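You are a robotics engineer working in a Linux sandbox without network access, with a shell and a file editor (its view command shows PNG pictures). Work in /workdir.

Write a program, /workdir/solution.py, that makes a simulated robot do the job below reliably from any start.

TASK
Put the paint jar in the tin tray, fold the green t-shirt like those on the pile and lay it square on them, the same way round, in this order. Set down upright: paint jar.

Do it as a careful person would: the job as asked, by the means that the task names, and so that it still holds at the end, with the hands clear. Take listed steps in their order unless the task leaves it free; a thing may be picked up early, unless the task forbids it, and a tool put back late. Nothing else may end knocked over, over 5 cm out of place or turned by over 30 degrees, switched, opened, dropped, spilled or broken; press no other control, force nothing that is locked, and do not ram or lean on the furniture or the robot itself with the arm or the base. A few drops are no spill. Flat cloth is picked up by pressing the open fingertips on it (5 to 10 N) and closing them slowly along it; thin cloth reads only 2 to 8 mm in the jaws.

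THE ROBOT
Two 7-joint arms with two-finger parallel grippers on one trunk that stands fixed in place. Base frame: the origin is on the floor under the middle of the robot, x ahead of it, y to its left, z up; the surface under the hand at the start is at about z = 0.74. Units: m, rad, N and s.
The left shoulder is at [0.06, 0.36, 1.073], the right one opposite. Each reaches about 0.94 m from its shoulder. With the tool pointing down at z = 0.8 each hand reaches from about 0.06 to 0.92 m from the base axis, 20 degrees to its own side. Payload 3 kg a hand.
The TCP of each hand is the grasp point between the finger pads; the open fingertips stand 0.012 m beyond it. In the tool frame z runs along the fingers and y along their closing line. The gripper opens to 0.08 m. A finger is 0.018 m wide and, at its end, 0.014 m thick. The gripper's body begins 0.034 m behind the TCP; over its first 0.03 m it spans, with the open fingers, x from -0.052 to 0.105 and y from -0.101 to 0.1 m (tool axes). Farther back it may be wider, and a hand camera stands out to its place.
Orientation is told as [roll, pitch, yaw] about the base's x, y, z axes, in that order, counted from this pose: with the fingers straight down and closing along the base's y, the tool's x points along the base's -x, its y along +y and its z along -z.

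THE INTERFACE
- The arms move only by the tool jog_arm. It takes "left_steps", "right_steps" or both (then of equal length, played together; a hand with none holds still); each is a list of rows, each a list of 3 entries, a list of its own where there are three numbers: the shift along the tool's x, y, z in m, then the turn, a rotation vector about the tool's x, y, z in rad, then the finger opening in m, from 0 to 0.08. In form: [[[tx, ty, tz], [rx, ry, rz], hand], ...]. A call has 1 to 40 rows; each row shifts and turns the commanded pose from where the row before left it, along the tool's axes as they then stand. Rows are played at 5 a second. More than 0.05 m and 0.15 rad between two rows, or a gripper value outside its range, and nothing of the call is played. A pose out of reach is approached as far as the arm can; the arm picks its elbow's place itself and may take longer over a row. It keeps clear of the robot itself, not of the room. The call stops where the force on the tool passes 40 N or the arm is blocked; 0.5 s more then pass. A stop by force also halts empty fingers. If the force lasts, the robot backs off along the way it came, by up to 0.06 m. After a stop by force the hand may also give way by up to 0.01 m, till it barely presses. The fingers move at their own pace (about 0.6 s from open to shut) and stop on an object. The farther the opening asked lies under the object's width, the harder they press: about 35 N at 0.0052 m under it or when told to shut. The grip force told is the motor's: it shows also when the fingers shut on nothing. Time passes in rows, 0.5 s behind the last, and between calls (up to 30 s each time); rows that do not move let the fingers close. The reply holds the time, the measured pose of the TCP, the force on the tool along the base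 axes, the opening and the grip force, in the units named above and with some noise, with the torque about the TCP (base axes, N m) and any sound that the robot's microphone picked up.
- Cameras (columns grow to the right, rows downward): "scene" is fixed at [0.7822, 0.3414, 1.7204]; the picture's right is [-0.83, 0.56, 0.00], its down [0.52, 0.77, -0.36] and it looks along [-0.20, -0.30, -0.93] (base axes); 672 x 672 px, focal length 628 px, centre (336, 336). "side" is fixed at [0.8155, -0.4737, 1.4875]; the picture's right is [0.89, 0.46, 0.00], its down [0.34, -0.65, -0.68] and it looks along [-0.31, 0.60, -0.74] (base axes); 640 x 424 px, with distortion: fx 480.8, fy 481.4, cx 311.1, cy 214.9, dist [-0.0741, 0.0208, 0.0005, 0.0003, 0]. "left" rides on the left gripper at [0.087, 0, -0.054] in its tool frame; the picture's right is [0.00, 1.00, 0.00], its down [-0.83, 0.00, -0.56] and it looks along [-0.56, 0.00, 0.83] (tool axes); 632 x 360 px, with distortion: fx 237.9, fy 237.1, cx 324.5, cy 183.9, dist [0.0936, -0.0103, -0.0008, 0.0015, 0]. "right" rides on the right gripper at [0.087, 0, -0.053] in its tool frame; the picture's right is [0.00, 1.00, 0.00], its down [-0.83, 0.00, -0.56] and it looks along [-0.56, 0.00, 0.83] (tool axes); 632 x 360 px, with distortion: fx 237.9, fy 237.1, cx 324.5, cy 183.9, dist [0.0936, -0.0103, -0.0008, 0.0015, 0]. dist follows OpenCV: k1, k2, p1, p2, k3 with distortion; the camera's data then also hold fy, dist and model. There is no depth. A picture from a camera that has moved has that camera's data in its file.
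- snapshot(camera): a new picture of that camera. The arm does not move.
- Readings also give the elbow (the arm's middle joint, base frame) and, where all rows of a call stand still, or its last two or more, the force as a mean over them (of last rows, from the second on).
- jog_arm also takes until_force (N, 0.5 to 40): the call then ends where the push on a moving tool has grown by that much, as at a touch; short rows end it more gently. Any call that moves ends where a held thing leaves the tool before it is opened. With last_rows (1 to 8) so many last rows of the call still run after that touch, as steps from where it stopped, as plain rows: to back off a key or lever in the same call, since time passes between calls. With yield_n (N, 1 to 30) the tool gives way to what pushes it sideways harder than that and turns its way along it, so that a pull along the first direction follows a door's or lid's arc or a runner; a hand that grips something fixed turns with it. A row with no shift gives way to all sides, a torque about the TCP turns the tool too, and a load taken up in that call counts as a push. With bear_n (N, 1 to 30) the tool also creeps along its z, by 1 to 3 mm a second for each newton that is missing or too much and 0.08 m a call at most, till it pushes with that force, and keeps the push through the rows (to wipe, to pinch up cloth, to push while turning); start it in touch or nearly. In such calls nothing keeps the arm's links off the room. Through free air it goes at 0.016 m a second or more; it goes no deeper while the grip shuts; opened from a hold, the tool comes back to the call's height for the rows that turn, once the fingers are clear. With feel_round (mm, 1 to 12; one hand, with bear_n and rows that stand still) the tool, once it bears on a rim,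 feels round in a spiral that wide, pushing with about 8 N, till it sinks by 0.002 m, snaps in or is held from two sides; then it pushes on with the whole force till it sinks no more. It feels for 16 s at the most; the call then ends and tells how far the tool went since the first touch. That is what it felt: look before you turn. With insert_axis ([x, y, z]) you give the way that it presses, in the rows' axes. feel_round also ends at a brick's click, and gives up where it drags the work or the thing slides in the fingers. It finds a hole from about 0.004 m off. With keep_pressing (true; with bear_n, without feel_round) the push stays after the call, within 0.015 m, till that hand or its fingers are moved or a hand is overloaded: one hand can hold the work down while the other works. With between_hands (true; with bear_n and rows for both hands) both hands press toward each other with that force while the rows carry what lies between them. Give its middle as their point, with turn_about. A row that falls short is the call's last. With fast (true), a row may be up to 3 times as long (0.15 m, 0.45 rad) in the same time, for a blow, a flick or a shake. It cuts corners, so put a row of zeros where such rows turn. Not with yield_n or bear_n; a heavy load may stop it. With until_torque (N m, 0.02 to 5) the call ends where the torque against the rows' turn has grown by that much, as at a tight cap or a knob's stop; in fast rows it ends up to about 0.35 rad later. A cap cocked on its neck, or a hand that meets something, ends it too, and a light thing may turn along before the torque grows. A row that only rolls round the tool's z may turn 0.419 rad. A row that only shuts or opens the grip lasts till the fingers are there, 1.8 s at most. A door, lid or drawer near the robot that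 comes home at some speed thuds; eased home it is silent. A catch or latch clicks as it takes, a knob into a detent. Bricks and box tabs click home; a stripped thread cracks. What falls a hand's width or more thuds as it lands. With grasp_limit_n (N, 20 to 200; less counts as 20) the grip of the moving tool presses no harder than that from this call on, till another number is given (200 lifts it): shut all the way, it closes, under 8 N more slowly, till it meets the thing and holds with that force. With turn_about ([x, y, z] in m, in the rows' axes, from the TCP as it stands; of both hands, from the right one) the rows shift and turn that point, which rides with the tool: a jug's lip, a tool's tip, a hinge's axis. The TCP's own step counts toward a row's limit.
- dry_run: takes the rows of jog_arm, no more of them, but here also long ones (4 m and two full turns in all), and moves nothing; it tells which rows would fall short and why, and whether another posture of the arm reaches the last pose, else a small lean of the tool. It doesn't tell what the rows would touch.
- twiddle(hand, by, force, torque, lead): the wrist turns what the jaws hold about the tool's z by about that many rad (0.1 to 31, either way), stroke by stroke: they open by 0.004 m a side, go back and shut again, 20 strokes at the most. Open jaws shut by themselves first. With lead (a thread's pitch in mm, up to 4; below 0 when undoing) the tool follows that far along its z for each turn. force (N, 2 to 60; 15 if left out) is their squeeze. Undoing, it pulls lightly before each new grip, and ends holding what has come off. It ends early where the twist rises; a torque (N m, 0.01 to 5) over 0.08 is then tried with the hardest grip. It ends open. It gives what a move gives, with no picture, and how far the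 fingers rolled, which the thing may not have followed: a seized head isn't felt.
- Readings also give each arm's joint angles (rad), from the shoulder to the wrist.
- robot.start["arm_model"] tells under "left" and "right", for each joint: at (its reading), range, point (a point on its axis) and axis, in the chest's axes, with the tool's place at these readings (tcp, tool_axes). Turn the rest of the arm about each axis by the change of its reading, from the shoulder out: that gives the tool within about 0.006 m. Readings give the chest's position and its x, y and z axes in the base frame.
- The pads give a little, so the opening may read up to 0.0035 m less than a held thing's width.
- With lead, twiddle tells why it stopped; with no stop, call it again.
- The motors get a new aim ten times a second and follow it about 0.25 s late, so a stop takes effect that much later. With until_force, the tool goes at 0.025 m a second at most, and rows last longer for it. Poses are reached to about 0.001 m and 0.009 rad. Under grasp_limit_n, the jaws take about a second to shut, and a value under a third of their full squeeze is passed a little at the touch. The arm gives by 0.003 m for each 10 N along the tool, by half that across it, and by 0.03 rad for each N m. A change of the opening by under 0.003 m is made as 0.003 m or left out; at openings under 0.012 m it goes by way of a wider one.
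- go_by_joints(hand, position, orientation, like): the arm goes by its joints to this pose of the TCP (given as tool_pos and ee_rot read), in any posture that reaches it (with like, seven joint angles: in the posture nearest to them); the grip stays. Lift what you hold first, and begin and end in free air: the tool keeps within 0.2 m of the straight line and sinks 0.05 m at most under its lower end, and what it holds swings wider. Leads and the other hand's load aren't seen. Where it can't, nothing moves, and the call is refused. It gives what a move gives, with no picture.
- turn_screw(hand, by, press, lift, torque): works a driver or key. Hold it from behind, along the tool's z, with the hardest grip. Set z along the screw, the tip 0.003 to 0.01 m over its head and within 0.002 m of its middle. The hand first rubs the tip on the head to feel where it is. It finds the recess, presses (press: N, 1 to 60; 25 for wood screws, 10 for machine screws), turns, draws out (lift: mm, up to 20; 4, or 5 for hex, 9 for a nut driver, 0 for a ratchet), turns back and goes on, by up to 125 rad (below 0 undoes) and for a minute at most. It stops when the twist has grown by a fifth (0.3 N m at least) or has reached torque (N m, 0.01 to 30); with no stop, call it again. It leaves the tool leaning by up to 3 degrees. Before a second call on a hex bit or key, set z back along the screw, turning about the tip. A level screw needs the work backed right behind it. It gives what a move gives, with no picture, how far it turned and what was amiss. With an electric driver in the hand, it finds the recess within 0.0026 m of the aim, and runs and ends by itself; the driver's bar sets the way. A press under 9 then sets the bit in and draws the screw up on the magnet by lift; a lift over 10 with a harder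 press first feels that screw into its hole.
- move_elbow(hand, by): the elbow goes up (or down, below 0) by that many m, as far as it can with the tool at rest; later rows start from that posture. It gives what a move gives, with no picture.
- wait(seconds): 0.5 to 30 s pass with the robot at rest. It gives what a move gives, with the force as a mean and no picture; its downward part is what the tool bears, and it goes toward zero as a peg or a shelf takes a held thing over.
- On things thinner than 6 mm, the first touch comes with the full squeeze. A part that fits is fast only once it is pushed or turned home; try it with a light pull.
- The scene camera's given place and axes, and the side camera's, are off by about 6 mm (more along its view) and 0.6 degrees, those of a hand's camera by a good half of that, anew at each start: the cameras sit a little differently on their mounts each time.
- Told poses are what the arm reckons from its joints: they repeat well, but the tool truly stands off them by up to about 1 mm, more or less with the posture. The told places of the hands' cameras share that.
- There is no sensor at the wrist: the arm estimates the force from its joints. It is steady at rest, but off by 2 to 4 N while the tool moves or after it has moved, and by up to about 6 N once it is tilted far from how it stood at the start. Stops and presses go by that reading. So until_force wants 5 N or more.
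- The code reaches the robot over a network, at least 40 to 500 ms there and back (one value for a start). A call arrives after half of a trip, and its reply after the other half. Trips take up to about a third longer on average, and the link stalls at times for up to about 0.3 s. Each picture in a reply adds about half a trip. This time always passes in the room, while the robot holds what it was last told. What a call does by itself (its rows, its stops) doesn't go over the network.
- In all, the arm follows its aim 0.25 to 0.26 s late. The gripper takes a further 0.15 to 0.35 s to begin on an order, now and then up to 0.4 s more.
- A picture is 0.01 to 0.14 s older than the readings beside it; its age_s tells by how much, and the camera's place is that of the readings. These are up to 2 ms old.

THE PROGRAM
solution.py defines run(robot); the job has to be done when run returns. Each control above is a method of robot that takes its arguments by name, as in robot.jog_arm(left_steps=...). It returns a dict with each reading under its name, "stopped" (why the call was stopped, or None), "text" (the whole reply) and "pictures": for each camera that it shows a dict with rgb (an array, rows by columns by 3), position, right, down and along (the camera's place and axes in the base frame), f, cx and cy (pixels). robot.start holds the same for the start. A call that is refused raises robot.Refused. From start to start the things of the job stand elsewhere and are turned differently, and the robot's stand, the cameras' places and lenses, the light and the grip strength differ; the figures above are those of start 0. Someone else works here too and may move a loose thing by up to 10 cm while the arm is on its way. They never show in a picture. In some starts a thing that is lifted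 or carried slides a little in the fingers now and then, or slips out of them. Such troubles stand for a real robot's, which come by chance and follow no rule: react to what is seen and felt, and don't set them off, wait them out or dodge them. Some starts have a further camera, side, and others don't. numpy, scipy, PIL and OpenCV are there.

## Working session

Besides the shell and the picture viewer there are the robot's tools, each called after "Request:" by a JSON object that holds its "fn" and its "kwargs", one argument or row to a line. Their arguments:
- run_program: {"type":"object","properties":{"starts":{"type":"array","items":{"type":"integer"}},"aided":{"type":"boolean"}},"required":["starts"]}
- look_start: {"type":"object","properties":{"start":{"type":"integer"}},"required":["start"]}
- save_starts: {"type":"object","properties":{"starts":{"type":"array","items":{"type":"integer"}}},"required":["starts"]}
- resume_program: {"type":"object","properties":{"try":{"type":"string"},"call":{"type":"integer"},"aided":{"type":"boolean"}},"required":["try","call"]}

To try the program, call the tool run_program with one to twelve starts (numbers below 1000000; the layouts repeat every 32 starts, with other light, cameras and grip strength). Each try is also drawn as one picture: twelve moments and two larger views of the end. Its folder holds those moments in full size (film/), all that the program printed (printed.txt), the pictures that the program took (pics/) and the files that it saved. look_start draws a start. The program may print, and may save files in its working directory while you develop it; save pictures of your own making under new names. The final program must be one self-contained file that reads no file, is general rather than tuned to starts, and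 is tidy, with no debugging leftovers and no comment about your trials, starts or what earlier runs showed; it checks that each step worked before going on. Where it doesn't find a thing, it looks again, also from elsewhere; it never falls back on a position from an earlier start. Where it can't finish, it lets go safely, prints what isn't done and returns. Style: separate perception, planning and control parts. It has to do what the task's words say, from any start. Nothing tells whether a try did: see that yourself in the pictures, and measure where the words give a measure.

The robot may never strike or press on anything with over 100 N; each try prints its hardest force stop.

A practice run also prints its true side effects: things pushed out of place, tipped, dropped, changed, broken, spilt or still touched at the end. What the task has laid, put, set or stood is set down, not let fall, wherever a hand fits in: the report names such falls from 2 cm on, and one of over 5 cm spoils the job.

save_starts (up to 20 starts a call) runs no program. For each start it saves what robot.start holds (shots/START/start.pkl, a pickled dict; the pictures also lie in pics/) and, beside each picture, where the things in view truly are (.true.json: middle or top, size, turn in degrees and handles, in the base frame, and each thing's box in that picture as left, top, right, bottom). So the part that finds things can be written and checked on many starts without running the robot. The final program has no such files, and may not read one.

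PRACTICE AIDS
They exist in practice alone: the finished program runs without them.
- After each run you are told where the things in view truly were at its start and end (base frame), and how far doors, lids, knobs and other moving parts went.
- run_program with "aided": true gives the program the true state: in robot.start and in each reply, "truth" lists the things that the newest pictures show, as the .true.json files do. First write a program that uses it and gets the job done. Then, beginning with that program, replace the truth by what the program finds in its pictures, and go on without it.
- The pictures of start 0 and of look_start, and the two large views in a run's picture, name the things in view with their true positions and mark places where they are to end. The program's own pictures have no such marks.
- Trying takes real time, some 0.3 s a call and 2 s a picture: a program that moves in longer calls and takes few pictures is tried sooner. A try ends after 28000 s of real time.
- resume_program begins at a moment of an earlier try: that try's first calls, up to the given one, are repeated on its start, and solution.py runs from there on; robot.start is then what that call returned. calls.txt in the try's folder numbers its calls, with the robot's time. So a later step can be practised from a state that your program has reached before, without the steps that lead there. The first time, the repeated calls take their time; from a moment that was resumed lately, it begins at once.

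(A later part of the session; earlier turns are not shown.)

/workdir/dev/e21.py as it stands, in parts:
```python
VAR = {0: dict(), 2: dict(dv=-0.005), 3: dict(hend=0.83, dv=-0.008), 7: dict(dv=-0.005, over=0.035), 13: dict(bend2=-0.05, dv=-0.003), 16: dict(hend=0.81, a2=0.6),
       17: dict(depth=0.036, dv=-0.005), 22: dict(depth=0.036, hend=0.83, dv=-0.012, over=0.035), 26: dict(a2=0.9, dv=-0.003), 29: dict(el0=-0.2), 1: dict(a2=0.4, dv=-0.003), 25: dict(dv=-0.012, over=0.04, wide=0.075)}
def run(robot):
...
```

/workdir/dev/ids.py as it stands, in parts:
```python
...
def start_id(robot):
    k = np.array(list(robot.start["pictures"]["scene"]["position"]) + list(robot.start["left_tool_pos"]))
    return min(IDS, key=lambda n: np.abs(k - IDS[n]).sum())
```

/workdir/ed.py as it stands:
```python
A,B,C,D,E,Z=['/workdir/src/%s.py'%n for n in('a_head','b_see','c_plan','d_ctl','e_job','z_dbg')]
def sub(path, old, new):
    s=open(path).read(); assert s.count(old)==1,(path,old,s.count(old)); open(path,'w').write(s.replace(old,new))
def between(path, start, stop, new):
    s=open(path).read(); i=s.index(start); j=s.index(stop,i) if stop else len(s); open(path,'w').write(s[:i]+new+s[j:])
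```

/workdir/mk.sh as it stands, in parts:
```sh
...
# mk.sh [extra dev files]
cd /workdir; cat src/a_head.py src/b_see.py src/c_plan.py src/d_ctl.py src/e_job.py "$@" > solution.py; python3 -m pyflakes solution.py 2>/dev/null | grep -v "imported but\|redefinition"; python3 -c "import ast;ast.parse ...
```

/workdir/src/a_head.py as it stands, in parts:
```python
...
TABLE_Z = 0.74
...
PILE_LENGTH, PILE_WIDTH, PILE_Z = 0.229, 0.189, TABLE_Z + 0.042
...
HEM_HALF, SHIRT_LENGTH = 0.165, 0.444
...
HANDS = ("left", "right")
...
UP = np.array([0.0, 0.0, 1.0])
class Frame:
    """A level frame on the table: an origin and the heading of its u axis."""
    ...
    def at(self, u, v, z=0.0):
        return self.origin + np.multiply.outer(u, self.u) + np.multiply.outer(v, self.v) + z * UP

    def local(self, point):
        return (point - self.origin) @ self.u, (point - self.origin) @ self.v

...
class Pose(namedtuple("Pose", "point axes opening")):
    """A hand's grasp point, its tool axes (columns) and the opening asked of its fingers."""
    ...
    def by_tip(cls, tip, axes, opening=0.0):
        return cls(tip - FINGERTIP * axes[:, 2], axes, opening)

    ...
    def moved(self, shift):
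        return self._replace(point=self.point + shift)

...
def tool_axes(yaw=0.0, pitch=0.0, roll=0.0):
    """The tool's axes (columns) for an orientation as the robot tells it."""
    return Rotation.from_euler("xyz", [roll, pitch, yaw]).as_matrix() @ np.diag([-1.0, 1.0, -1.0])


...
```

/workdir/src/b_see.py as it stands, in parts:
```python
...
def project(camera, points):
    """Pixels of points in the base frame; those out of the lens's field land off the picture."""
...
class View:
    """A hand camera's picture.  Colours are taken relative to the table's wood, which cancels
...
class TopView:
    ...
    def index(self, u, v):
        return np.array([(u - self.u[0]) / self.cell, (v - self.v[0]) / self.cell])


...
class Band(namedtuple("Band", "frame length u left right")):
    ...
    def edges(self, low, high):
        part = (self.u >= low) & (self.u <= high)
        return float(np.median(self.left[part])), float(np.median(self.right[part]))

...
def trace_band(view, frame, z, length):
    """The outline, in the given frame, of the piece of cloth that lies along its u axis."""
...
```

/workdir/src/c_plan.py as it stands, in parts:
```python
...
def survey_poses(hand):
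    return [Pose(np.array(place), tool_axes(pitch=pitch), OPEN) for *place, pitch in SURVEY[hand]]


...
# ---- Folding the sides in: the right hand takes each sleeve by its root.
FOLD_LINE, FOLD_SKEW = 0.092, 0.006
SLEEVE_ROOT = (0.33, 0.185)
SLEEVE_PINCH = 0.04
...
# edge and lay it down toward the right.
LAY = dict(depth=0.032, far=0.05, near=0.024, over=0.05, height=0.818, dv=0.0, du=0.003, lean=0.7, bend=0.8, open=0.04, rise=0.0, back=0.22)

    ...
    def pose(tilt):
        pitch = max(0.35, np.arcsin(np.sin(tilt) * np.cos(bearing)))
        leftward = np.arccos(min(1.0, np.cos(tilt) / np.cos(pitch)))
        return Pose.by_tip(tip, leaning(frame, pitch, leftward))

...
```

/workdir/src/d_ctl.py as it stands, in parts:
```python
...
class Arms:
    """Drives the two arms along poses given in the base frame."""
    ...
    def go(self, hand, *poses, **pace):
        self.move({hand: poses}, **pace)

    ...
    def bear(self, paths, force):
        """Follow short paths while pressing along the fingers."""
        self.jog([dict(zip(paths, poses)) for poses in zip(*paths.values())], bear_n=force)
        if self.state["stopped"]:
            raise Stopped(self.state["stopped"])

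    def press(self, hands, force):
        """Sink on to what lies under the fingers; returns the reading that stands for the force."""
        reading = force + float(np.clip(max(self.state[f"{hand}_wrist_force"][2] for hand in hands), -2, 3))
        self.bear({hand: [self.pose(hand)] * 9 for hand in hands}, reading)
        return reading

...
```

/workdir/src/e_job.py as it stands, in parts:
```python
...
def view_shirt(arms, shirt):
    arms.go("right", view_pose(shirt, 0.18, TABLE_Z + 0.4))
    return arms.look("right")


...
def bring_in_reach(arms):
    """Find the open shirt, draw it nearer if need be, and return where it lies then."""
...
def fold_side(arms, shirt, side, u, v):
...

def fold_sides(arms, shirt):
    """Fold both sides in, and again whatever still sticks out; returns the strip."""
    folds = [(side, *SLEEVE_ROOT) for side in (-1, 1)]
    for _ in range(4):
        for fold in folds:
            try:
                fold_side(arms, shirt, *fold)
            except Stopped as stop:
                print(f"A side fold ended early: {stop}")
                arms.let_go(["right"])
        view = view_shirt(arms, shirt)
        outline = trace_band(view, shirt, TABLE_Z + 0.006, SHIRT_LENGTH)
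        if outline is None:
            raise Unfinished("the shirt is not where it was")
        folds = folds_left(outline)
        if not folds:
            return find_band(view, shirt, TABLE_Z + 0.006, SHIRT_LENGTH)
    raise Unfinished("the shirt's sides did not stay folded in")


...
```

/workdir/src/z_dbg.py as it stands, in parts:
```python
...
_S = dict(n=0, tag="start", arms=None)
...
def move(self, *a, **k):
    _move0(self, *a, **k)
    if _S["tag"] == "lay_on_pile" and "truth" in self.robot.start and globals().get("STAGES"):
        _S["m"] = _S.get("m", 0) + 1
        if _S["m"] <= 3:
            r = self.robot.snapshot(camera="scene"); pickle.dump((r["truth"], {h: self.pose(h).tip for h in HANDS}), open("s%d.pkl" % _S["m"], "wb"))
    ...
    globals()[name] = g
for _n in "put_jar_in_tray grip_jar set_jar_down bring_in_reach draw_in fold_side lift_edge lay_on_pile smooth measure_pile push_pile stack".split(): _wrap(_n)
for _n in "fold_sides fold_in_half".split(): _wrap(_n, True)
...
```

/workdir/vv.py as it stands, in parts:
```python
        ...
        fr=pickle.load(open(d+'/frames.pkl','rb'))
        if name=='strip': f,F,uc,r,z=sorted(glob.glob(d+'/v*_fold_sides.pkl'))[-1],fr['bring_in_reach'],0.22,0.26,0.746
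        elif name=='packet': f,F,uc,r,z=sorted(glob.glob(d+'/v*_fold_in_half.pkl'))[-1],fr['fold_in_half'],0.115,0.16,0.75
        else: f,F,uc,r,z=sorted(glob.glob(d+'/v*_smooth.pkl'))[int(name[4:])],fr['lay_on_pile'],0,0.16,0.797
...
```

View /workdir/tmp/a.png

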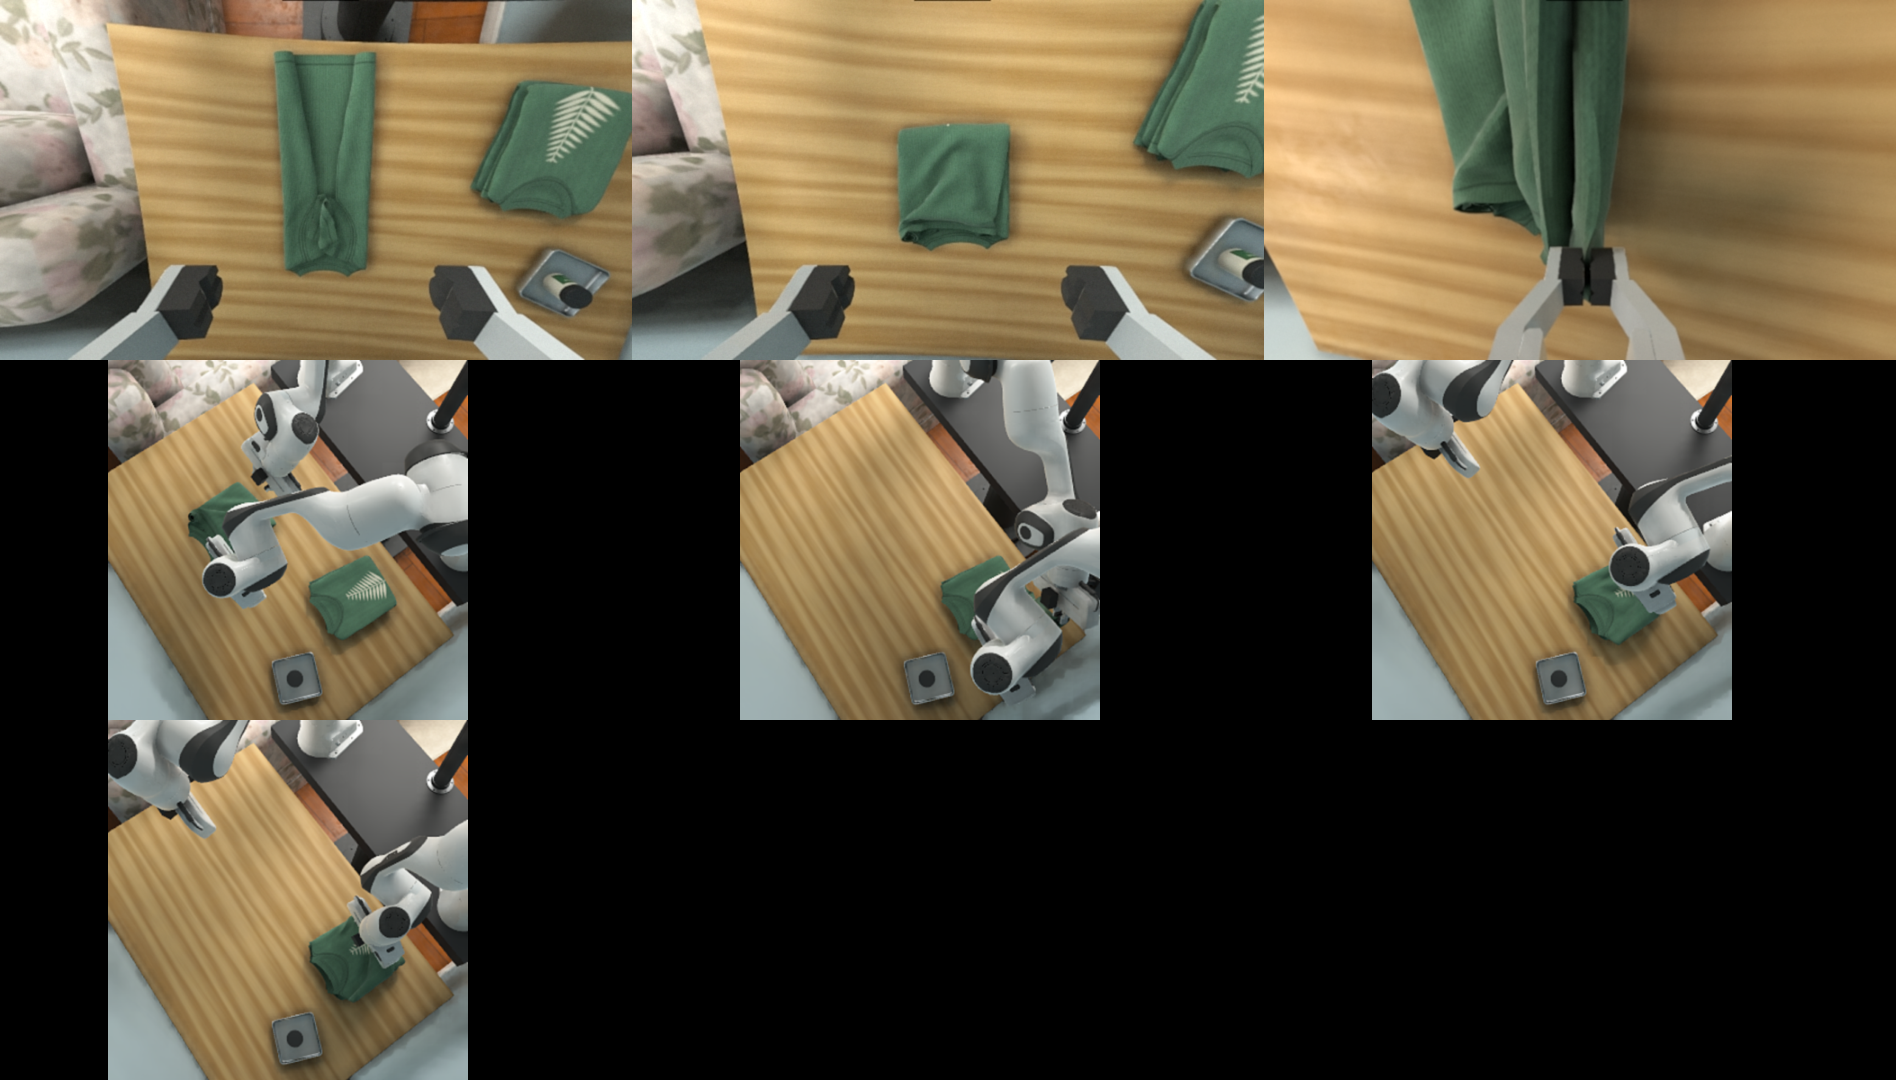

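```bash
cd /workdir && cat > tw.py <<'E'
import sys,re,glob,pickle,numpy as np
exec(open('src/a_head.py').read())
def things(f):
    T=pickle.load(open(f,'rb')); return T['things'] if isinstance(T,dict) else T
for run in sys.argv[1:]:
  if run=='last': run=sorted(glob.glob('runs/*'))[-1][5:8]
  for d in sorted(glob.glob('runs/%s_*'%run),key=lambda d:int(d.split('start')[-1])):
    L=open(d+'/log.txt').read().split('\n')
    def W(tag): return ' / '.join(' '.join('%.1f'%(1000*float(w)) for w in re.findall(r'w(0\.\d+)',l)) for l in L if tag in l and ' n4 ' in l and 'bear' in l)
    out=''
    try:
        fs=sorted(glob.glob(d+'/t*_smooth.pkl'))
        p=max([t for t in things(sorted(glob.glob(d+'/t*_measure_pile.pkl'))[-1]) if t['name']=='folded green t-shirt'],key=lambda t:t['centre'][2]); P=Frame(p['centre'],np.radians(p['yaw']+90))
        t=[t for t in things(fs[0]) if t['name']=='green t-shirt'][0]
        F=Frame(*pickle.load(open(d+'/frames.pkl','rb'))['fold_in_half']); k=[t for t in things(sorted(glob.glob(d+'/t*_fold_in_half.pkl'))[-1]) if t['name']=='green t-shirt'][0]
        S=lambda F,p:'%4d,%4d'%tuple(1000*np.array(F.local(np.array(p))))
        C=np.array([P.local(np.array(c)) for c in t['corners']])*1000
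        out='packet hem R %s L %s | laid hem %s %s neck %s ext %d'%(S(F,k['own_corners'][0]),S(F,k['own_corners'][1]),S(P,t['own_corners'][0]),S(P,t['own_corners'][1]),S(P,t['neck']),np.ptp(C[:,1]))
    except Exception as e: pass
    print(run,'%3s'%d.split('start')[-1],'hem',W('fold_in_half'),'edge',W('lift_edge'),out)
E
python3 tw.py 038 040 041
```

```text
038  15 hem 4.2 3.8 edge 7.2 5.3 packet hem R  190, -68 L  186,  72 | laid hem   94,  59   83, -78 neck   94,  23 ext 197
038  20 hem 2.3 3.7 edge 6.4 7.1 packet hem R  185, -61 L  158,  65 | laid hem   86,  55   52,-102 neck   96,  -1 ext 207
038  21 hem 4.0 4.0 edge 8.6 9.0 packet hem R  192, -63 L  186,  71 | laid hem   99,  82   80, -89 neck   95,   0 ext 198
038  23 hem 3.1 3.7 edge 8.4 7.7 packet hem R  192, -75 L  175,  55 | laid hem   74,  46   62, -69 neck  106, -15 ext 187
038  25 hem 3.6 4.0 edge 9.0 7.2 packet hem R  188, -62 L  182,  72 | laid hem   91,  56   81,-106 neck  102,  -5 ext 204
038  27 hem 2.8 3.4 edge 8.2 8.2 packet hem R  186, -69 L  166,  68 | laid hem   94,  58   69, -96 neck  108, -17 ext 206
038  28 hem 6.3 4.1 edge 7.0 5.2 packet hem R  181, -80 L  180,  62 | laid hem   85,  22   78, -68 neck   96,  22 ext 175
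038  30 hem 3.7 4.0 edge 8.8 7.5 packet hem R  191, -64 L  192,  71 | laid hem   93,  54   94, -93 neck  103, -18 ext 196
038  31 hem 4.5 4.2 edge 5.1 6.3 packet hem R  182, -72 L  194,  60 | laid hem   73,  44   85, -65 neck   91,   8 ext 201
038  59 hem 4.2 4.2 edge  
040   1 hem 3.0 3.2 edge 5.6 4.6 packet hem R  189, -61 L  179,  55 | laid hem   92,  94   71, -59 neck  100,   6 ext 212
040   6 hem 2.4 3.8 edge 8.4 3.8 packet hem R  173, -75 L  180,  61 | laid hem   85,  62   73, -74 neck  109,  13 ext 188
040  10 hem 4.2 4.4 edge 6.9 5.7 packet hem R  175, -76 L  190,  61 | laid hem   85,  45   87, -64 neck   96,  22 ext 183
040  19 hem 4.0 4.6 edge 6.9 5.6 packet hem R  183, -80 L  184,  61 | laid hem   90,  28   83, -67 neck   94,  30 ext 182
040  20 hem 3.0 3.9 edge 9.4 4.8 packet hem R  194, -62 L  176,  62 | laid hem   62,  57   71, -85 neck  101, -12 ext 206
040  21 hem 5.8 6.1 edge 8.6 7.6 packet hem R  181, -73 L  186,  61 | laid hem   78,  65   81, -71 neck   95,  15 ext 202
040  23 hem 2.6 3.1 edge 6.8 7.3 packet hem R  176, -71 L  165,  60 | laid hem   53,  48   47, -86 neck  104,  -3 ext 193
040  26 hem 3.7 4.4 edge 6.7 4.1 packet hem R  189, -66 L  189,  60 | laid hem   94,  67   84, -59 neck   94,  36 ext 194
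040  28 hem 4.4 4.1 edge 7.0 5.2 packet hem R  187, -78 L  182,  62 | laid hem   99,  50   81, -69 neck   95,  30 ext 187
040  29 hem 4.5 4.2 edge 7.0 5.6 packet hem R  178, -75 L  181,  65 | laid hem  108,  84   88, -68 neck  105,   6 ext 195
040  30 hem 3.1 4.0 edge 8.6 5.5 packet hem R  196, -59 L  175,  73 | laid hem   82,  66   69, -93 neck  101, -16 ext 207
040  59 hem 7.0 3.7 edge 8.6 7.7 packet hem R  192, -59 L  191,  65 | laid hem  102,  87   94, -87 neck  110, -12 ext 215
041   1 hem 3.2 2.4 edge 5.2 5.8 packet hem R  178, -62 L  178,  65 | laid hem   96,  75   62, -92 neck  104,   3 ext 200
041   2 hem 3.8 4.6 edge 6.8 6.8 packet hem R  194, -62 L  179,  68 | laid hem   81,  96   73, -81 neck   87,  20 ext 205
041   5 hem 8.8 7.0 edge 7.3 7.5 packet hem R  171, -78 L  191,  52 | laid hem   69,  51   94, -60 neck   74,  10 ext 204
041   8 hem 3.6 4.0 edge 6.6 5.9 packet hem R  188, -66 L  164,  62 | laid hem   96,  94   58,-101 neck   95,   8 ext 226
041  11 hem 3.9 4.5 edge 8.4 5.9 packet hem R  193, -59 L  178,  73 | laid hem   87,  81   76, -78 neck   89,  20 ext 203
041  13 hem 2.4 3.6 edge 2.9 5.0 packet hem R  184, -84 L  191,  50 | laid hem -126,   9  -62,  41 neck   86,  11 ext 213
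041  16 hem 4.6 4.2 edge 9.7 7.0 packet hem R  193, -66 L  184,  69 | laid hem   94,  76   85,-102 neck  107, -16 ext 223
041  20 hem 2.8 4.1 edge 8.3 6.7 packet hem R  189, -64 L  176,  65 | laid hem   65,  47   74, -94 neck  101, -16 ext 195
041  24 hem 3.9 3.9 edge 8.3 6.2 packet hem R  189, -64 L  189,  72 | laid hem  100,  89   88, -94 neck  107,   2 ext 216
041  25 hem 3.2 4.3 edge 8.3 6.5 packet hem R  194, -67 L  175,  65 | laid hem   88,  69   68, -66 neck  100,  12 ext 190
041  30 hem 3.1 3.5 edge 10.3 4.8 packet hem R  183, -65 L  178,  70 | laid hem   75,  65   71, -96 neck  103, -21 ext 205
041  31 hem 4.2 4.2 edge 8.4 6.3 packet hem R  186, -59 L  186,  68 | laid hem   73,  70   82, -77 neck   84,  11 ext 197
```

```bash
cd /workdir && python3 - <<'E'
exec(open('/workdir/ed.py').read())
sub(C,'FOLD_LINE, FOLD_SKEW = 0.092, 0.006\n','FOLD_LINE, FOLD_SKEW = 0.096, 0.008\n')
sub(C,'over=0.05,','over=0.04,')
E
cat > dev/e32.py <<'E'

ORDER = [25, 28, 31, 13, 20, 21, 30, 10]
def shot(arms, shirt):
    _S["tag"] = "x"; view_shirt(arms, shirt)
def run(robot):
    global FOLD_LINE, FOLD_SKEW
    arms = Arms(robot)
    arms.move({hand: survey_poses(hand)[:1] for hand in HANDS})
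    shirt = bring_in_reach(arms)
    k = ORDER.index(start_id(robot)) % 4
    if k < 2:
        FOLD_LINE, FOLD_SKEW = 0.094, 0.0
        for side in (-1, 1): fold_side(arms, shirt, side, (0.035, 0.08)[k], 0.15)
        shot(arms, shirt)
        FOLD_LINE, FOLD_SKEW = 0.096, 0.0
        for side in (-1, 1): fold_side(arms, shirt, side, *SLEEVE_ROOT)
        shot(arms, shirt)
    else:
        for side in (-1, 1): fold_side(arms, shirt, side, *SLEEVE_ROOT)
        shot(arms, shirt)
        for side in (-1, 1):
            p = Pose.by_tip(shirt.at(0.025, side * 0.072, TABLE_Z + 0.022), tool_axes(shirt.yaw), 0.0)
            arms.go("right", p.moved(0.04 * UP), p)
            if k == 2:
                f = arms.press(["right"], 3); q = arms.pose("right")
                arms.bear({"right": [q.moved(-side * shirt.v * g) for g in np.linspace(0, 0.05, 7)]}, f)
            else:
                q = p.moved(-0.015 * UP)
                arms.go("right", *[q.moved(-side * shirt.v * g) for g in np.linspace(0, 0.05, 7)])
            arms.go("right", arms.pose("right").moved(0.05 * UP))
        shot(arms, shirt)
E
./mk.sh src/z_dbg.py dev/ids.py dev/e32.py
cat > vx.py <<'E'
import sys, cv2, pickle, numpy as np, glob
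exec(open('src/a_head.py').read()+open('src/b_see.py').read())
def things(f):
    T=pickle.load(open(f,'rb')); return T['things'] if isinstance(T,dict) else T
run=sys.argv[1] if sys.argv[1]!='last' else sorted(glob.glob('runs/*'))[-1][5:8]
order=[int(x) for x in sys.argv[2].split(',')]; cols=[]; half=float(sys.argv[3]) if len(sys.argv)>3 else 0.2
H=400; W=int(H*half/0.26)
for n in order:
    d='runs/%s_start%d'%(run,n); F=Frame(*pickle.load(open(d+'/frames.pkl','rb'))['bring_in_reach']); col=[]; out=[]
    for f in sorted(glob.glob(d+'/v*_x.pkl')):
        p=pickle.load(open(f,'rb'))[0]
        U,V=np.meshgrid(np.linspace(0.48,-0.04,H),np.linspace(half,-half,W),indexing='ij')
        im=np.ascontiguousarray(cv2.remap(p['rgb'],*project(p,F.at(U,V,0.746)),cv2.INTER_CUBIC)[...,::-1])
        im=np.clip(im*(130/max(30,np.median(im[...,1])))**0.8,0,255).astype(np.uint8)
        cv2.putText(im,str(n),(3,15),0,0.45,(0,255,255),1); col.append(im)
        try:
            t=[t for t in things(f.replace('/v','/t')) if t['name']=='green t-shirt'][0]
            out.append(' '.join('%d,%d,%d'%(*(1000*np.array(F.local(np.array(c)))),1000*(c[2]-0.74)) for c in t['own_corners'])+' top %d'%(1000*(t['top_z']-0.74)))
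        except Exception: pass
    print(n,' | '.join(out)); cols.append(col)
m=max(len(c) for c in cols); cols=[np.vstack(c+[np.zeros((H,W,3),np.uint8)]*(m-len(c))) for c in cols]
cv2.imwrite('tmp/a.png',np.hstack(cols))
E
```

```text
(no output)
```

Request:
{"fn": "run_program", "kwargs": {
  "starts": [25,28,31,13],
  "aided": true
}}

```text
start 25: the program crashed; ended at 14 s after 7 calls; force stops 1, the hardest at 40 N; side effects: tee is still touched; picture: runs/042_start25/film.png
truly, at the start (base frame, m): paint jar middle [0.701, 0.183, 0.764], turned 18.0 degrees; tin tray top [0.723, 0.324, 0.744], turned -75.0 degrees; green t-shirt middle [0.511, -0.137, 0.742], its own corners (two of the hem, then the upper outer ends) [[0.273, -0.295, 0.742], [0.286, 0.038, 0.742], [0.636, 0.11, 0.743], [0.616, -0.394, 0.743]], the middle of its top edge [0.714, -0.145, 0.742], 100% lying open; folded green t-shirt middle [0.431, 0.298, 0.771], turned -86.0 degrees; folded green t-shirt middle [0.433, 0.292, 0.75], turned -88.0 degrees; tin tray middle [0.723, 0.324, 0.75], turned -75.0 degrees
truly, at the end (base frame, m): paint jar middle [0.701, 0.183, 0.764], turned 18.0 degrees; tin tray top [0.723, 0.324, 0.744], turned -75.0 degrees; green t-shirt middle [0.511, -0.137, 0.742], its own corners (two of the hem, then the upper outer ends) [[0.273, -0.295, 0.742], [0.286, 0.038, 0.742], [0.636, 0.11, 0.742], [0.616, -0.394, 0.742]], the middle of its top edge [0.714, -0.145, 0.742], 100% lying open; folded green t-shirt middle [0.431, 0.298, 0.771], turned -86.0 degrees; folded green t-shirt middle [0.433, 0.292, 0.75], turned -88.0 degrees
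! fold_side 13.9 gap 0.002 stopped in row 9 (right hand): the force on the tool passed its limit 
Traceback (most recent call last):
  File "solution.py", line 1144, in run
    for side in (-1, 1): fold_side(arms, shirt, side, (0.035, 0.08)[k], 0.15)
                         ~~~~~~~~~^^^^^^^^^^^^^^^^^^^^^^^^^^^^^^^^^^^^^^^^^^^
  File "solution.py", line 1103, in g
    try: r = f(*a, **k)
             ~^^^^^^^^^
  File "solution.py", line 886, in fold_side
    if arms.pinch({"right": pinch}, force):
       ~~~~~~~~~~^^^^^^^^^^^^^^^^^^^^^^^^^
  File "solution.py", line 767, in pinch
    force = self.press(pinches, force)
  File "solution.py", line 761, in press
    self.bear({hand: [self.pose(hand)] * 9 for hand in hands}, reading)
    ~~~~~~~~~^^^^^^^^^^^^^^^^^^^^^^^^^^^^^^^^^^^^^^^^^^^^^^^^^^^^^^^^^^
  File "solution.py", line 756, in bear
    raise Stopped(self.state["stopped"])
<run_path>.Stopped: stopped in row 9 (right hand): the force on the tool passed its limit at 40 N (the readings are from after the stop); the commanded pose is now the measured one

start 28: the program crashed; ended at 19 s after 11 calls; force stops 1, the hardest at 40 N; side effects: tee is still touched; picture: runs/042_start28/film.png
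truly, at the start (base frame, m): paint jar middle [0.674, 0.169, 0.764], turned 141.0 degrees; tin tray top [0.675, 0.388, 0.744], turned -114.0 degrees; green t-shirt middle [0.529, -0.177, 0.742], its own corners (two of the hem, then the upper outer ends) [[0.3, -0.347, 0.742], [0.295, -0.014, 0.742], [0.64, 0.077, 0.743], [0.648, -0.428, 0.743]], the middle of its top edge [0.732, -0.174, 0.742], 100% lying open; folded green t-shirt middle [0.43, 0.283, 0.771], turned -102.0 degrees; folded green t-shirt middle [0.427, 0.272, 0.75], turned -105.0 degrees; tin tray middle [0.675, 0.388, 0.75], turned -114.0 degrees
truly, at the end (base frame, m): paint jar middle [0.674, 0.169, 0.764], turned 141.0 degrees; tin tray top [0.675, 0.388, 0.744], turned -114.0 degrees; green t-shirt middle [0.526, -0.183, 0.742], its own corners (two of the hem, then the upper outer ends) [[0.304, -0.357, 0.742], [0.289, -0.027, 0.742], [0.631, 0.073, 0.742], [0.648, -0.43, 0.742]], the middle of its top edge [0.729, -0.175, 0.742], 100% lying open; folded green t-shirt middle [0.43, 0.283, 0.771], turned -102.0 degrees; folded green t-shirt middle [0.427, 0.272, 0.75], turned -105.0 degrees
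! fold_side 19.1 gap 0.004 stopped in row 9 (right hand): the force on the tool passed its limit 
Traceback (most recent call last):
  File "solution.py", line 1144, in run
    for side in (-1, 1): fold_side(arms, shirt, side, (0.035, 0.08)[k], 0.15)
                         ~~~~~~~~~^^^^^^^^^^^^^^^^^^^^^^^^^^^^^^^^^^^^^^^^^^^
  File "solution.py", line 1103, in g
    try: r = f(*a, **k)
             ~^^^^^^^^^
  File "solution.py", line 886, in fold_side
    if arms.pinch({"right": pinch}, force):
       ~~~~~~~~~~^^^^^^^^^^^^^^^^^^^^^^^^^
  File "solution.py", line 767, in pinch
    force = self.press(pinches, force)
  File "solution.py", line 761, in press
    self.bear({hand: [self.pose(hand)] * 9 for hand in hands}, reading)
    ~~~~~~~~~^^^^^^^^^^^^^^^^^^^^^^^^^^^^^^^^^^^^^^^^^^^^^^^^^^^^^^^^^^
  File "solution.py", line 756, in bear
    raise Stopped(self.state["stopped"])
<run_path>.Stopped: stopped in row 9 (right hand): the force on the tool passed its limit at 40 N (the readings are from after the stop); the commanded pose is now the measured one

start 31: the program ran to its end; ended at 47 s after 28 calls; force stops 0; side effects: none; picture: runs/042_start31/film.png
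truly, at the start (base frame, m): paint jar middle [0.769, 0.119, 0.764], turned 55.0 degrees; tin tray top [0.719, 0.353, 0.744], turned -125.0 degrees; green t-shirt middle [0.55, -0.159, 0.742], its own corners (two of the hem, then the upper outer ends) [[0.341, -0.353, 0.742], [0.3, -0.023, 0.742], [0.633, 0.105, 0.743], [0.695, -0.396, 0.743]], the middle of its top edge [0.751, -0.134, 0.742], 100% lying open; folded green t-shirt middle [0.419, 0.309, 0.771], turned -93.0 degrees; folded green t-shirt middle [0.417, 0.298, 0.75], turned -96.0 degrees; tin tray middle [0.719, 0.353, 0.75], turned -125.0 degrees
truly, at the end (base frame, m): paint jar middle [0.769, 0.119, 0.764], turned 55.0 degrees; tin tray top [0.719, 0.353, 0.744], turned -125.0 degrees; green t-shirt middle [0.555, -0.167, 0.747], its own corners (two of the hem, then the upper outer ends) [[0.352, -0.273, 0.747], [0.327, -0.149, 0.746], [0.668, -0.112, 0.753], [0.678, -0.181, 0.755]], the middle of its top edge [0.748, -0.126, 0.742], 52% lying open; folded green t-shirt middle [0.419, 0.309, 0.771], turned -93.0 degrees; folded green t-shirt middle [0.417, 0.298, 0.75], turned -96.0 degrees

start 13: the program ran to its end; ended at 47 s after 26 calls; force stops 0; side effects: none; picture: runs/042_start13/film.png
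truly, at the start (base frame, m): paint jar middle [0.626, 0.203, 0.764], turned -127.0 degrees; tin tray top [0.683, 0.376, 0.744], turned -113.0 degrees; green t-shirt middle [0.494, -0.108, 0.742], its own corners (two of the hem, then the upper outer ends) [[0.27, -0.284, 0.742], [0.256, 0.049, 0.742], [0.598, 0.149, 0.743], [0.619, -0.355, 0.743]], the middle of its top edge [0.697, -0.099, 0.742], 100% lying open; folded green t-shirt middle [0.427, 0.287, 0.771], turned -96.0 degrees; tin tray middle [0.683, 0.376, 0.75], turned -113.0 degrees; folded green t-shirt middle [0.424, 0.273, 0.75], turned -99.0 degrees
truly, at the end (base frame, m): paint jar middle [0.626, 0.203, 0.764], turned -127.0 degrees; tin tray top [0.683, 0.376, 0.744], turned -113.0 degrees; green t-shirt middle [0.494, -0.098, 0.748], its own corners (two of the hem, then the upper outer ends) [[0.272, -0.151, 0.746], [0.276, -0.015, 0.746], [0.613, -0.072, 0.762], [0.612, -0.141, 0.757]], the middle of its top edge [0.692, -0.109, 0.742], 51% lying open; folded green t-shirt middle [0.427, 0.287, 0.771], turned -96.0 degrees; folded green t-shirt middle [0.424, 0.273, 0.75], turned -99.0 degrees
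```

```bash
cd /workdir && python3 vx.py last 25,28,31,13 0.27
```

```text
25 
28 
31 8,-71,7 11,72,7 355,32,13 352,-37,15 top 37 | 18,-87,7 8,38,6 351,33,13 353,-35,15 top 37
13 12,-76,7 11,73,7 354,31,22 356,-37,17 top 37 | 9,-35,6 18,100,6 353,29,22 349,-39,17 top 37
```

View /workdir/tmp/a.png

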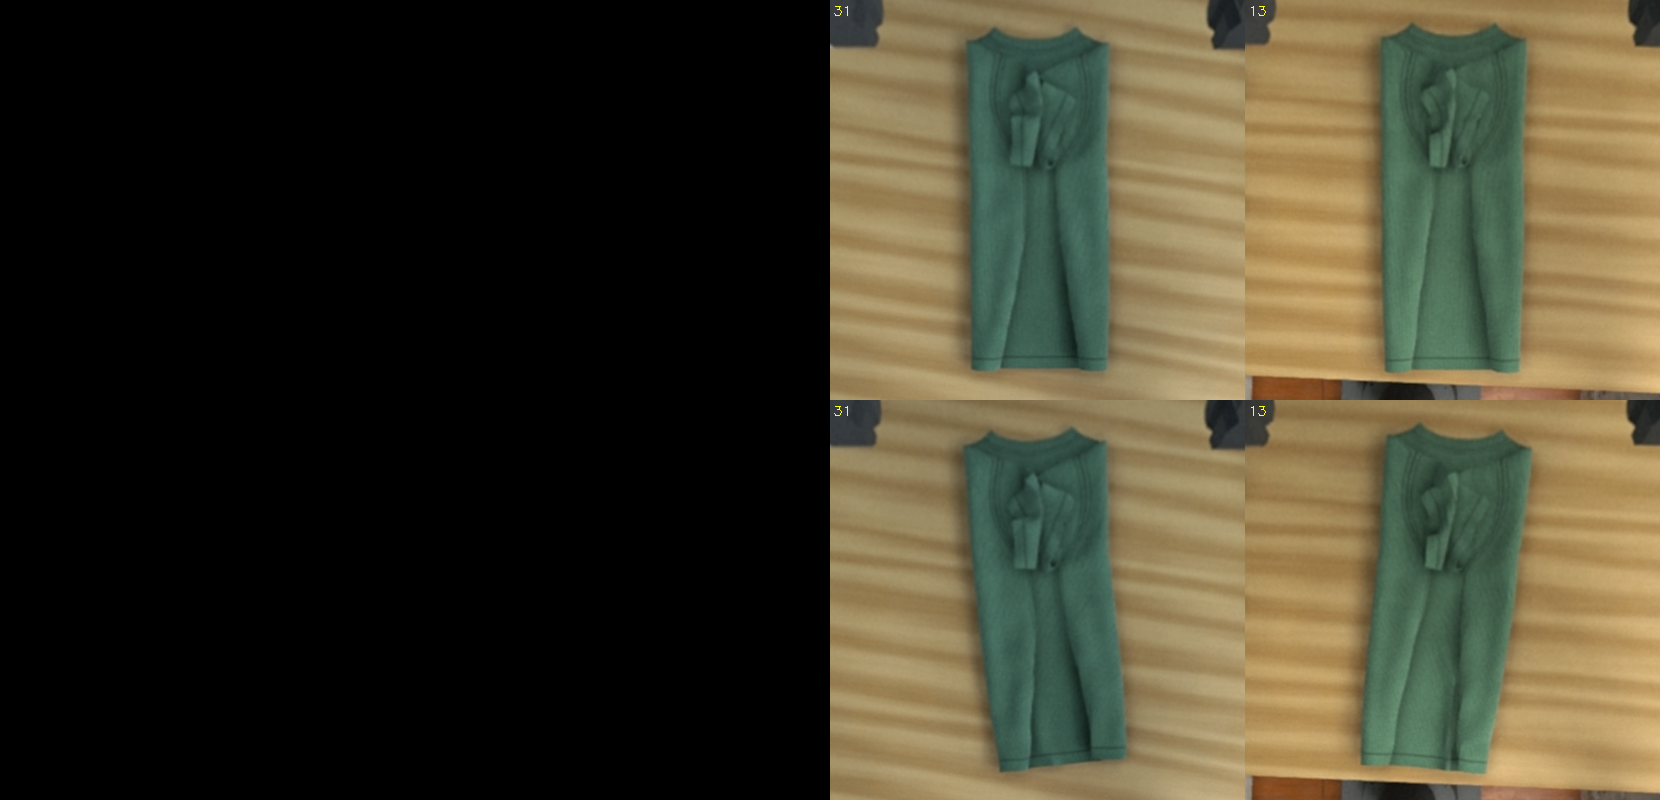

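```bash
cd /workdir && for s in 25 28; do cut -c1-200 runs/042_start$s/log.txt | head -40; done; echo; grep -h "fold_side .*bear" runs/041_start{25,13}/log.txt | cut -c1-170; grep -l "passed its limit" runs/0[34]*/log.txt
```

```text
   1.5 start          n4   gap 0.001 l [0.52 0.28 1.16] w0.0799 F[ 0  0 -1] r [ 0.58 -0.17  1.16] w0.0799 F[-2  0  0] el 0.35 q 0.0 0.1 0.0 1.5 | 0.2 0.1 0.1 1.7 | 
   4.6 bring_in_reach n3   gap 0.002 r [ 0.457 -0.14   1.14 ] w0.0799 F[-1  0  0] el 0.35 q 0.2 0.2 0.2 1.6 | 
== bring_in_reach F(0.276 -0.132 -2.1)
   9.1 fold_side      n9   gap 0.002 r [ 0.305 -0.302  0.806] w0.0400 F[ 1 -1  0] el 0.35 q -1.0 1.7 1.3 0.3 | 
  11.1 fold_side      n2   gap 0.002 r [ 0.304 -0.303  0.757] w0.0400 F[-1  0  1] el 0.35 q -1.5 2.2 1.8 0.4 | 
  13.9 fold_side      n9  {'bear_n': 8.3} gap 0.002 r [ 0.304 -0.303  0.756] w0.0400 F[0 0 4] el 0.35 q -1.5 2.2 1.8 0.4 | stopped in row 9 (right hand): the force on the tool passed its limit at 40 N
clock: 13.9
left_tool_pos: [0.5196, 0.2801, 1.1601]
left_ee_rot: [-0.002, 0.166, 0.002]
left_wrist_force: [-0.3, 1.1, -2.5]
left_mean force: [0.36, 0.89, -2.38]
left_moment: [-0.12, -0.02, 0.12]
left_width: 0.0799
left_finger_force: 0.0
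left_joint angles: [0.04, -0.19, 0.112, 2.023, 0.047, 1.473, 0.141]
left_elbow: [0.0801, 0.3501, 1.399]
right_tool_pos: [0.3039, -0.3027, 0.7558]
right_ee_rot: [0.005, 0.0, -0.038]
right_wrist_force: [0.1, 0.0, 3.6]
right_mean force: [-0.69, -0.02, 6.29]
right_moment: [-0.03, -0.01, -0.08]
right_width: 0.04
right_finger_force: 0.1
right_joint angles: [-1.489, -
   1.4 start          n4   gap 0.001 l [0.52 0.28 1.16] w0.0799 F[ 2  1 -1] r [ 0.579 -0.17   1.16 ] w0.0799 F[-1  2  2] el 0.35 q 0.1 0.1 0.0 1.5 | 0.2 0.1 0.1 1.7 | 
   4.3 bring_in_reach n3   gap 0.002 r [ 0.48  -0.173  1.141] w0.0799 F[1 2 1] el 0.35 q 0.2 0.1 0.1 1.6 | 
== bring_in_reach F(0.299 -0.177 0.9)
   7.5 fold_side      n9   gap 0.002 r [ 0.381 -0.346  0.807] w0.0400 F[0 4 2] el 0.35 q 0.1 -0.0 -0.0 0.1 | 
   9.3 fold_side      n2   gap 0.001 r [ 0.382 -0.346  0.757] w0.0400 F[1 2 2] el 0.35 q 0.0 0.0 0.1 -0.1 | 
  11.8 fold_side      n9  {'bear_n': 9.0} gap 0.004 r [ 0.383 -0.346  0.754] w0.0400 F[-2  1 11] el 0.35 q 0.0 0.0 0.1 -0.1 | 
  13.3 fold_side      n4  {'bear_n': 9.0} gap 0.001 r [ 0.382 -0.326  0.754] w0.0000 F[2 1 6] el 0.35 q 0.1 0.0 0.1 -0.1 | 
  15.0 fold_side      n5   gap 0.002 r [ 0.381 -0.345  0.795] w0.0400 F[0 2 2] el 0.35 q 0.1 -0.0 0.0 0.1 | 
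  16.1 fold_side      n2   gap 0.001 r [ 0.383 -0.345  0.757] w0.0400 F[0 1 1] el 0.35 q 0.1 0.0 0.0 -0.0 | 
  19.1 fold_side      n9  {'bear_n': 10.6} gap 0.004 r [ 0.382 -0.345  0.754] w0.0400 F[ 1 -1  4] el 0.35 q 0.0 0.0 0.0 -0.1 | stopped in row 9 (right hand): the force on the tool passed its limit at 
clock: 19.1
left_tool_pos: [0.5196, 0.2805, 1.1599]
left_ee_rot: [0.0, 0.173, 0.003]
left_wrist_force: [0.8, 0.1, -0.1]
left_mean force: [1.18, 0.07, -0.04]
left_moment: [-0.12, 0.02, 0.03]
left_width: 0.0799
left_finger_force: 0.1
left_joint angles: [0.087, -0.187, 0.066, 2.019, 0.038, 1.478, 0.148]
left_elbow: [0.082, 0.353, 1.399]
right_tool_pos: [0.3824, -0.3449, 0.7545]
right_ee_rot: [0.011, 0.002, 0.024]
right_wrist_force: [1.2, -0.6, 3.8]
right_mean force: [-0.31, 1.02, 10.05]
right_moment: [0.03, 0.26, -0.07]
right_width: 0.04
right_finger_force: 0.2
right_joint angles: [0.003, 0.305, 

  35.0 fold_side      n9  {'bear_n': 7.7} gap 0.002 r [ 0.599 -0.349  0.755] w0.0400 F[-3 -2  8] el 0.35 q 0.0 -0.0 -0.0 0.3 | 
  36.7 fold_side      n4  {'bear_n': 7.7} gap 0.001 r [ 0.601 -0.329  0.755] w0.0040 F[-1 -3  8] el 0.35 q 0.1 -0.0 -0.0 0.3 | 
  48.4 fold_side      n9  {'bear_n': 5.9} gap 0.002 r [0.614 0.061 0.755] w0.0400 F[1 0 6] el 0.35 q 0.6 0.0 -0.1 0.7 | 
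  49.9 fold_side      n4  {'bear_n': 5.9} gap 0.002 r [0.612 0.042 0.755] w0.0040 F[0 0 4] el 0.35 q 0.6 0.0 -0.1 0.6 | 
  30.2 fold_side      n9  {'bear_n': 7.4} gap 0.003 r [ 0.6   -0.307  0.755] w0.0401 F[-2  1  6] el 0.35 q 0.1 -0.0 0.0 0.4 | 
  31.6 fold_side      n4  {'bear_n': 7.4} gap 0.002 r [ 0.6   -0.288  0.755] w0.0038 F[ 1 -1  6] el 0.35 q 0.2 -0.0 0.0 0.4 | 
  42.0 fold_side      n9  {'bear_n': 7.0} gap 0.004 r [0.583 0.102 0.755] w0.0398 F[-1 -1  7] el 0.35 q 0.7 0.0 -0.0 0.7 | 
  43.4 fold_side      n4  {'bear_n': 7.0} gap 0.002 r [0.584 0.083 0.755] w0.0038 F[-2  0  8] el 0.35 q 0.7 0.0 -0.0 0.7 | 
runs/032_start13/log.txt
runs/032_start22/log.txt
runs/042_start25/log.txt
runs/042_start28/log.txt
```

```bash
cd /workdir && cat > th.py <<'E'
import sys,re,glob,pickle,numpy as np
exec(open('src/a_head.py').read()+open('src/b_see.py').read())
def things(f):
    T=pickle.load(open(f,'rb')); return T['things'] if isinstance(T,dict) else T
def tee(f): return [t for t in things(f) if t['name']=='green t-shirt'][0]
R=[]
for run in sys.argv[1:]:
  if run=='last': run=sorted(glob.glob('runs/*'))[-1][5:8]
  for d in sorted(glob.glob('runs/%s_*'%run),key=lambda d:int(d.split('start')[-1])):
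    try:
        fr=pickle.load(open(d+'/frames.pkl','rb')); G=lambda p:sorted(glob.glob(d+'/'+p+'.pkl'))
        S=trace_band(View(*pickle.load(open(G('v*_fold_sides')[-1],'rb'))),Frame(*fr['fold_sides']),TABLE_Z+0.006,SHIRT_LENGTH)
        K=trace_band(View(*pickle.load(open(G('v*_fold_in_half')[-1],'rb'))),Frame(*fr['fold_in_half']),TABLE_Z+0.009,PILE_LENGTH)
        p=max([t for t in things(G('t*_measure_pile')[-1]) if t['name']=='folded green t-shirt'],key=lambda t:t['centre'][2]); P=Frame(p['centre'],np.radians(p['yaw']+90))
        s,k,t=tee(G('t*_fold_sides')[-1]),tee(G('t*_fold_in_half')[-1]),tee(G('t*_smooth')[0])
        w=[float(re.findall(r'w(0\.\d+)',l)[0]) for l in open(d+'/log.txt') if 'lift_edge' in l and ' n4 ' in l and 'bear' in l][-1]
        V=lambda F,p:F.local(np.array(p))[1]
        e=K.edges(0.16,0.18)[0]
        row=1000*np.array([S.edges(0.01,0.05)[0],S.edges(0.36,0.40)[0],V(S.frame,s['own_corners'][1]),V(S.frame,s['neck']),e,e-V(K.frame,k['own_corners'][1]),e-V(K.frame,k['neck']),w,V(P,t['own_corners'][1]),V(P,t['neck'])])
        if row[7]>4: R.append(row)
        print(run,'%3s'%d.split('start')[-1],'strip hemL %3d shL %3d seam %3d neck %3d | packet edge %3d -seam %3d -neck %3d w %4.1f | laid seam %4d neck %3d'%tuple(row))
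    except Exception as e: pass
np.set_printoptions(precision=2,suppress=True,linewidth=150); R=np.array(R); print(R.mean(0),R.std(0),np.corrcoef(R.T)[[5,7,8,9]],sep='\n')
E
python3 th.py 038 040 041
```

```text
038  15 strip hemL  92 shL  90 seam  74 neck   0 | packet edge  90 -seam  17 -neck  91 w  7.2 | laid seam  -78 neck  23
038  20 strip hemL  89 shL  92 seam  84 neck  14 | packet edge  92 -seam  26 -neck  75 w  6.4 | laid seam -102 neck  -1
038  21 strip hemL  90 shL  92 seam  75 neck   1 | packet edge  91 -seam  19 -neck  90 w  8.6 | laid seam  -89 neck   0
038  23 strip hemL  90 shL  91 seam  69 neck  11 | packet edge  94 -seam  38 -neck  77 w  8.4 | laid seam  -69 neck -15
038  25 strip hemL  87 shL  89 seam  84 neck   2 | packet edge  89 -seam  17 -neck  86 w  9.0 | laid seam -106 neck  -5
038  27 strip hemL  94 shL  88 seam  81 neck   2 | packet edge  93 -seam  24 -neck  83 w  8.2 | laid seam  -96 neck -17
038  28 strip hemL  87 shL  90 seam  67 neck  -5 | packet edge  90 -seam  27 -neck  93 w  7.0 | laid seam  -68 neck  22
038  30 strip hemL  86 shL  89 seam  83 neck   9 | packet edge  90 -seam  18 -neck  79 w  8.8 | laid seam  -93 neck -18
038  31 strip hemL  85 shL  92 seam  79 neck   2 | packet edge  95 -seam  34 -neck  90 w  5.1 | laid seam  -65 neck   8
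040   1 strip hemL  91 shL  94 seam  80 neck   3 | packet edge  97 -seam  41 -neck  92 w  5.6 | laid seam  -59 neck   6
040   6 strip hemL  91 shL  91 seam  77 neck  -4 | packet edge  91 -seam  29 -neck  94 w  8.4 | laid seam  -74 neck  13
040  10 strip hemL  87 shL  91 seam  74 neck  -3 | packet edge  91 -seam  29 -neck  93 w  6.9 | laid seam  -64 neck  22
040  19 strip hemL  87 shL  89 seam  73 neck  -8 | packet edge  88 -seam  26 -neck  96 w  6.9 | laid seam  -67 neck  30
040  20 strip hemL  90 shL  92 seam  86 neck  14 | packet edge  93 -seam  30 -neck  78 w  9.4 | laid seam  -85 neck -12
040  21 strip hemL  92 shL  92 seam  82 neck  -7 | packet edge  91 -seam  29 -neck 100 w  8.6 | laid seam  -71 neck  15
040  23 strip hemL  88 shL  90 seam  84 neck   9 | packet edge  91 -seam  30 -neck  80 w  6.8 | laid seam  -86 neck  -3
040  26 strip hemL  88 shL  90 seam  72 neck -12 | packet edge  91 -seam  30 -neck 102 w  6.7 | laid seam  -59 neck  36
040  28 strip hemL  86 shL  90 seam  70 neck  -9 | packet edge  89 -seam  26 -neck  99 w  7.0 | laid seam  -69 neck  30
040  29 strip hemL  88 shL  92 seam  67 neck  -5 | packet edge  91 -seam  26 -neck  95 w  7.0 | laid seam  -68 neck   6
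040  30 strip hemL  87 shL  87 seam  78 neck  13 | packet edge  93 -seam  19 -neck  73 w  8.6 | laid seam  -93 neck -16
040  59 strip hemL  94 shL  89 seam  86 neck  10 | packet edge  93 -seam  27 -neck  78 w  8.6 | laid seam  -87 neck -12
041   1 strip hemL  91 shL  89 seam  76 neck   4 | packet edge  91 -seam  25 -neck  87 w  5.2 | laid seam  -92 neck   3
041   2 strip hemL  86 shL  82 seam  81 neck  13 | packet edge  84 -seam  15 -neck  67 w  6.8 | laid seam  -81 neck  20
041   5 strip hemL  91 shL  85 seam  72 neck   1 | packet edge  92 -seam  39 -neck  84 w  7.3 | laid seam  -60 neck  10
041   8 strip hemL  88 shL  87 seam  82 neck   2 | packet edge  88 -seam  25 -neck  83 w  6.6 | laid seam -101 neck   8
041  11 strip hemL  89 shL  86 seam  81 neck   4 | packet edge  87 -seam  13 -neck  84 w  8.4 | laid seam  -78 neck  20
041  13 strip hemL  87 shL  89 seam  70 neck  -5 | packet edge  99 -seam  48 -neck  92 w  2.9 | laid seam   41 neck  11
041  16 strip hemL  92 shL  88 seam  79 neck   2 | packet edge  91 -seam  21 -neck  87 w  9.7 | laid seam -102 neck -16
041  20 strip hemL  89 shL  87 seam  86 neck  15 | packet edge  91 -seam  25 -neck  71 w  8.3 | laid seam  -94 neck -16
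041  24 strip hemL  92 shL  89 seam  85 neck  -8 | packet edge  89 -seam  16 -neck  98 w  8.3 | laid seam  -94 neck   2
041  25 strip hemL  88 shL  85 seam  78 neck   3 | packet edge  90 -seam  24 -neck  78 w  8.3 | laid seam  -66 neck  12
041  30 strip hemL  87 shL  86 seam  85 neck  10 | packet edge  92 -seam  21 -neck  75 w 10.3 | laid seam  -96 neck -21
041  31 strip hemL  88 shL  86 seam  79 neck   3 | packet edge  88 -seam  19 -neck  83 w  8.4 | laid seam  -77 neck  11
[ 89.09  89.06  79.     2.9   90.84  25.57  86.26   7.71 -81.37   4.58]
[ 2.33  2.61  5.61  7.74  2.41  6.8   9.01  1.24 14.19 16.26]
[[ 0.14  0.48 -0.29 -0.09  0.69  1.    0.18 -0.39  0.56  0.04]
 [ 0.23 -0.25  0.35  0.24 -0.08 -0.39 -0.29  1.   -0.42 -0.54]
 [-0.16  0.21 -0.66 -0.49  0.15  0.56  0.47 -0.42  1.    0.66]
 [-0.26  0.03 -0.53 -0.69 -0.44  0.04  0.61 -0.54  0.66  1.  ]]
```

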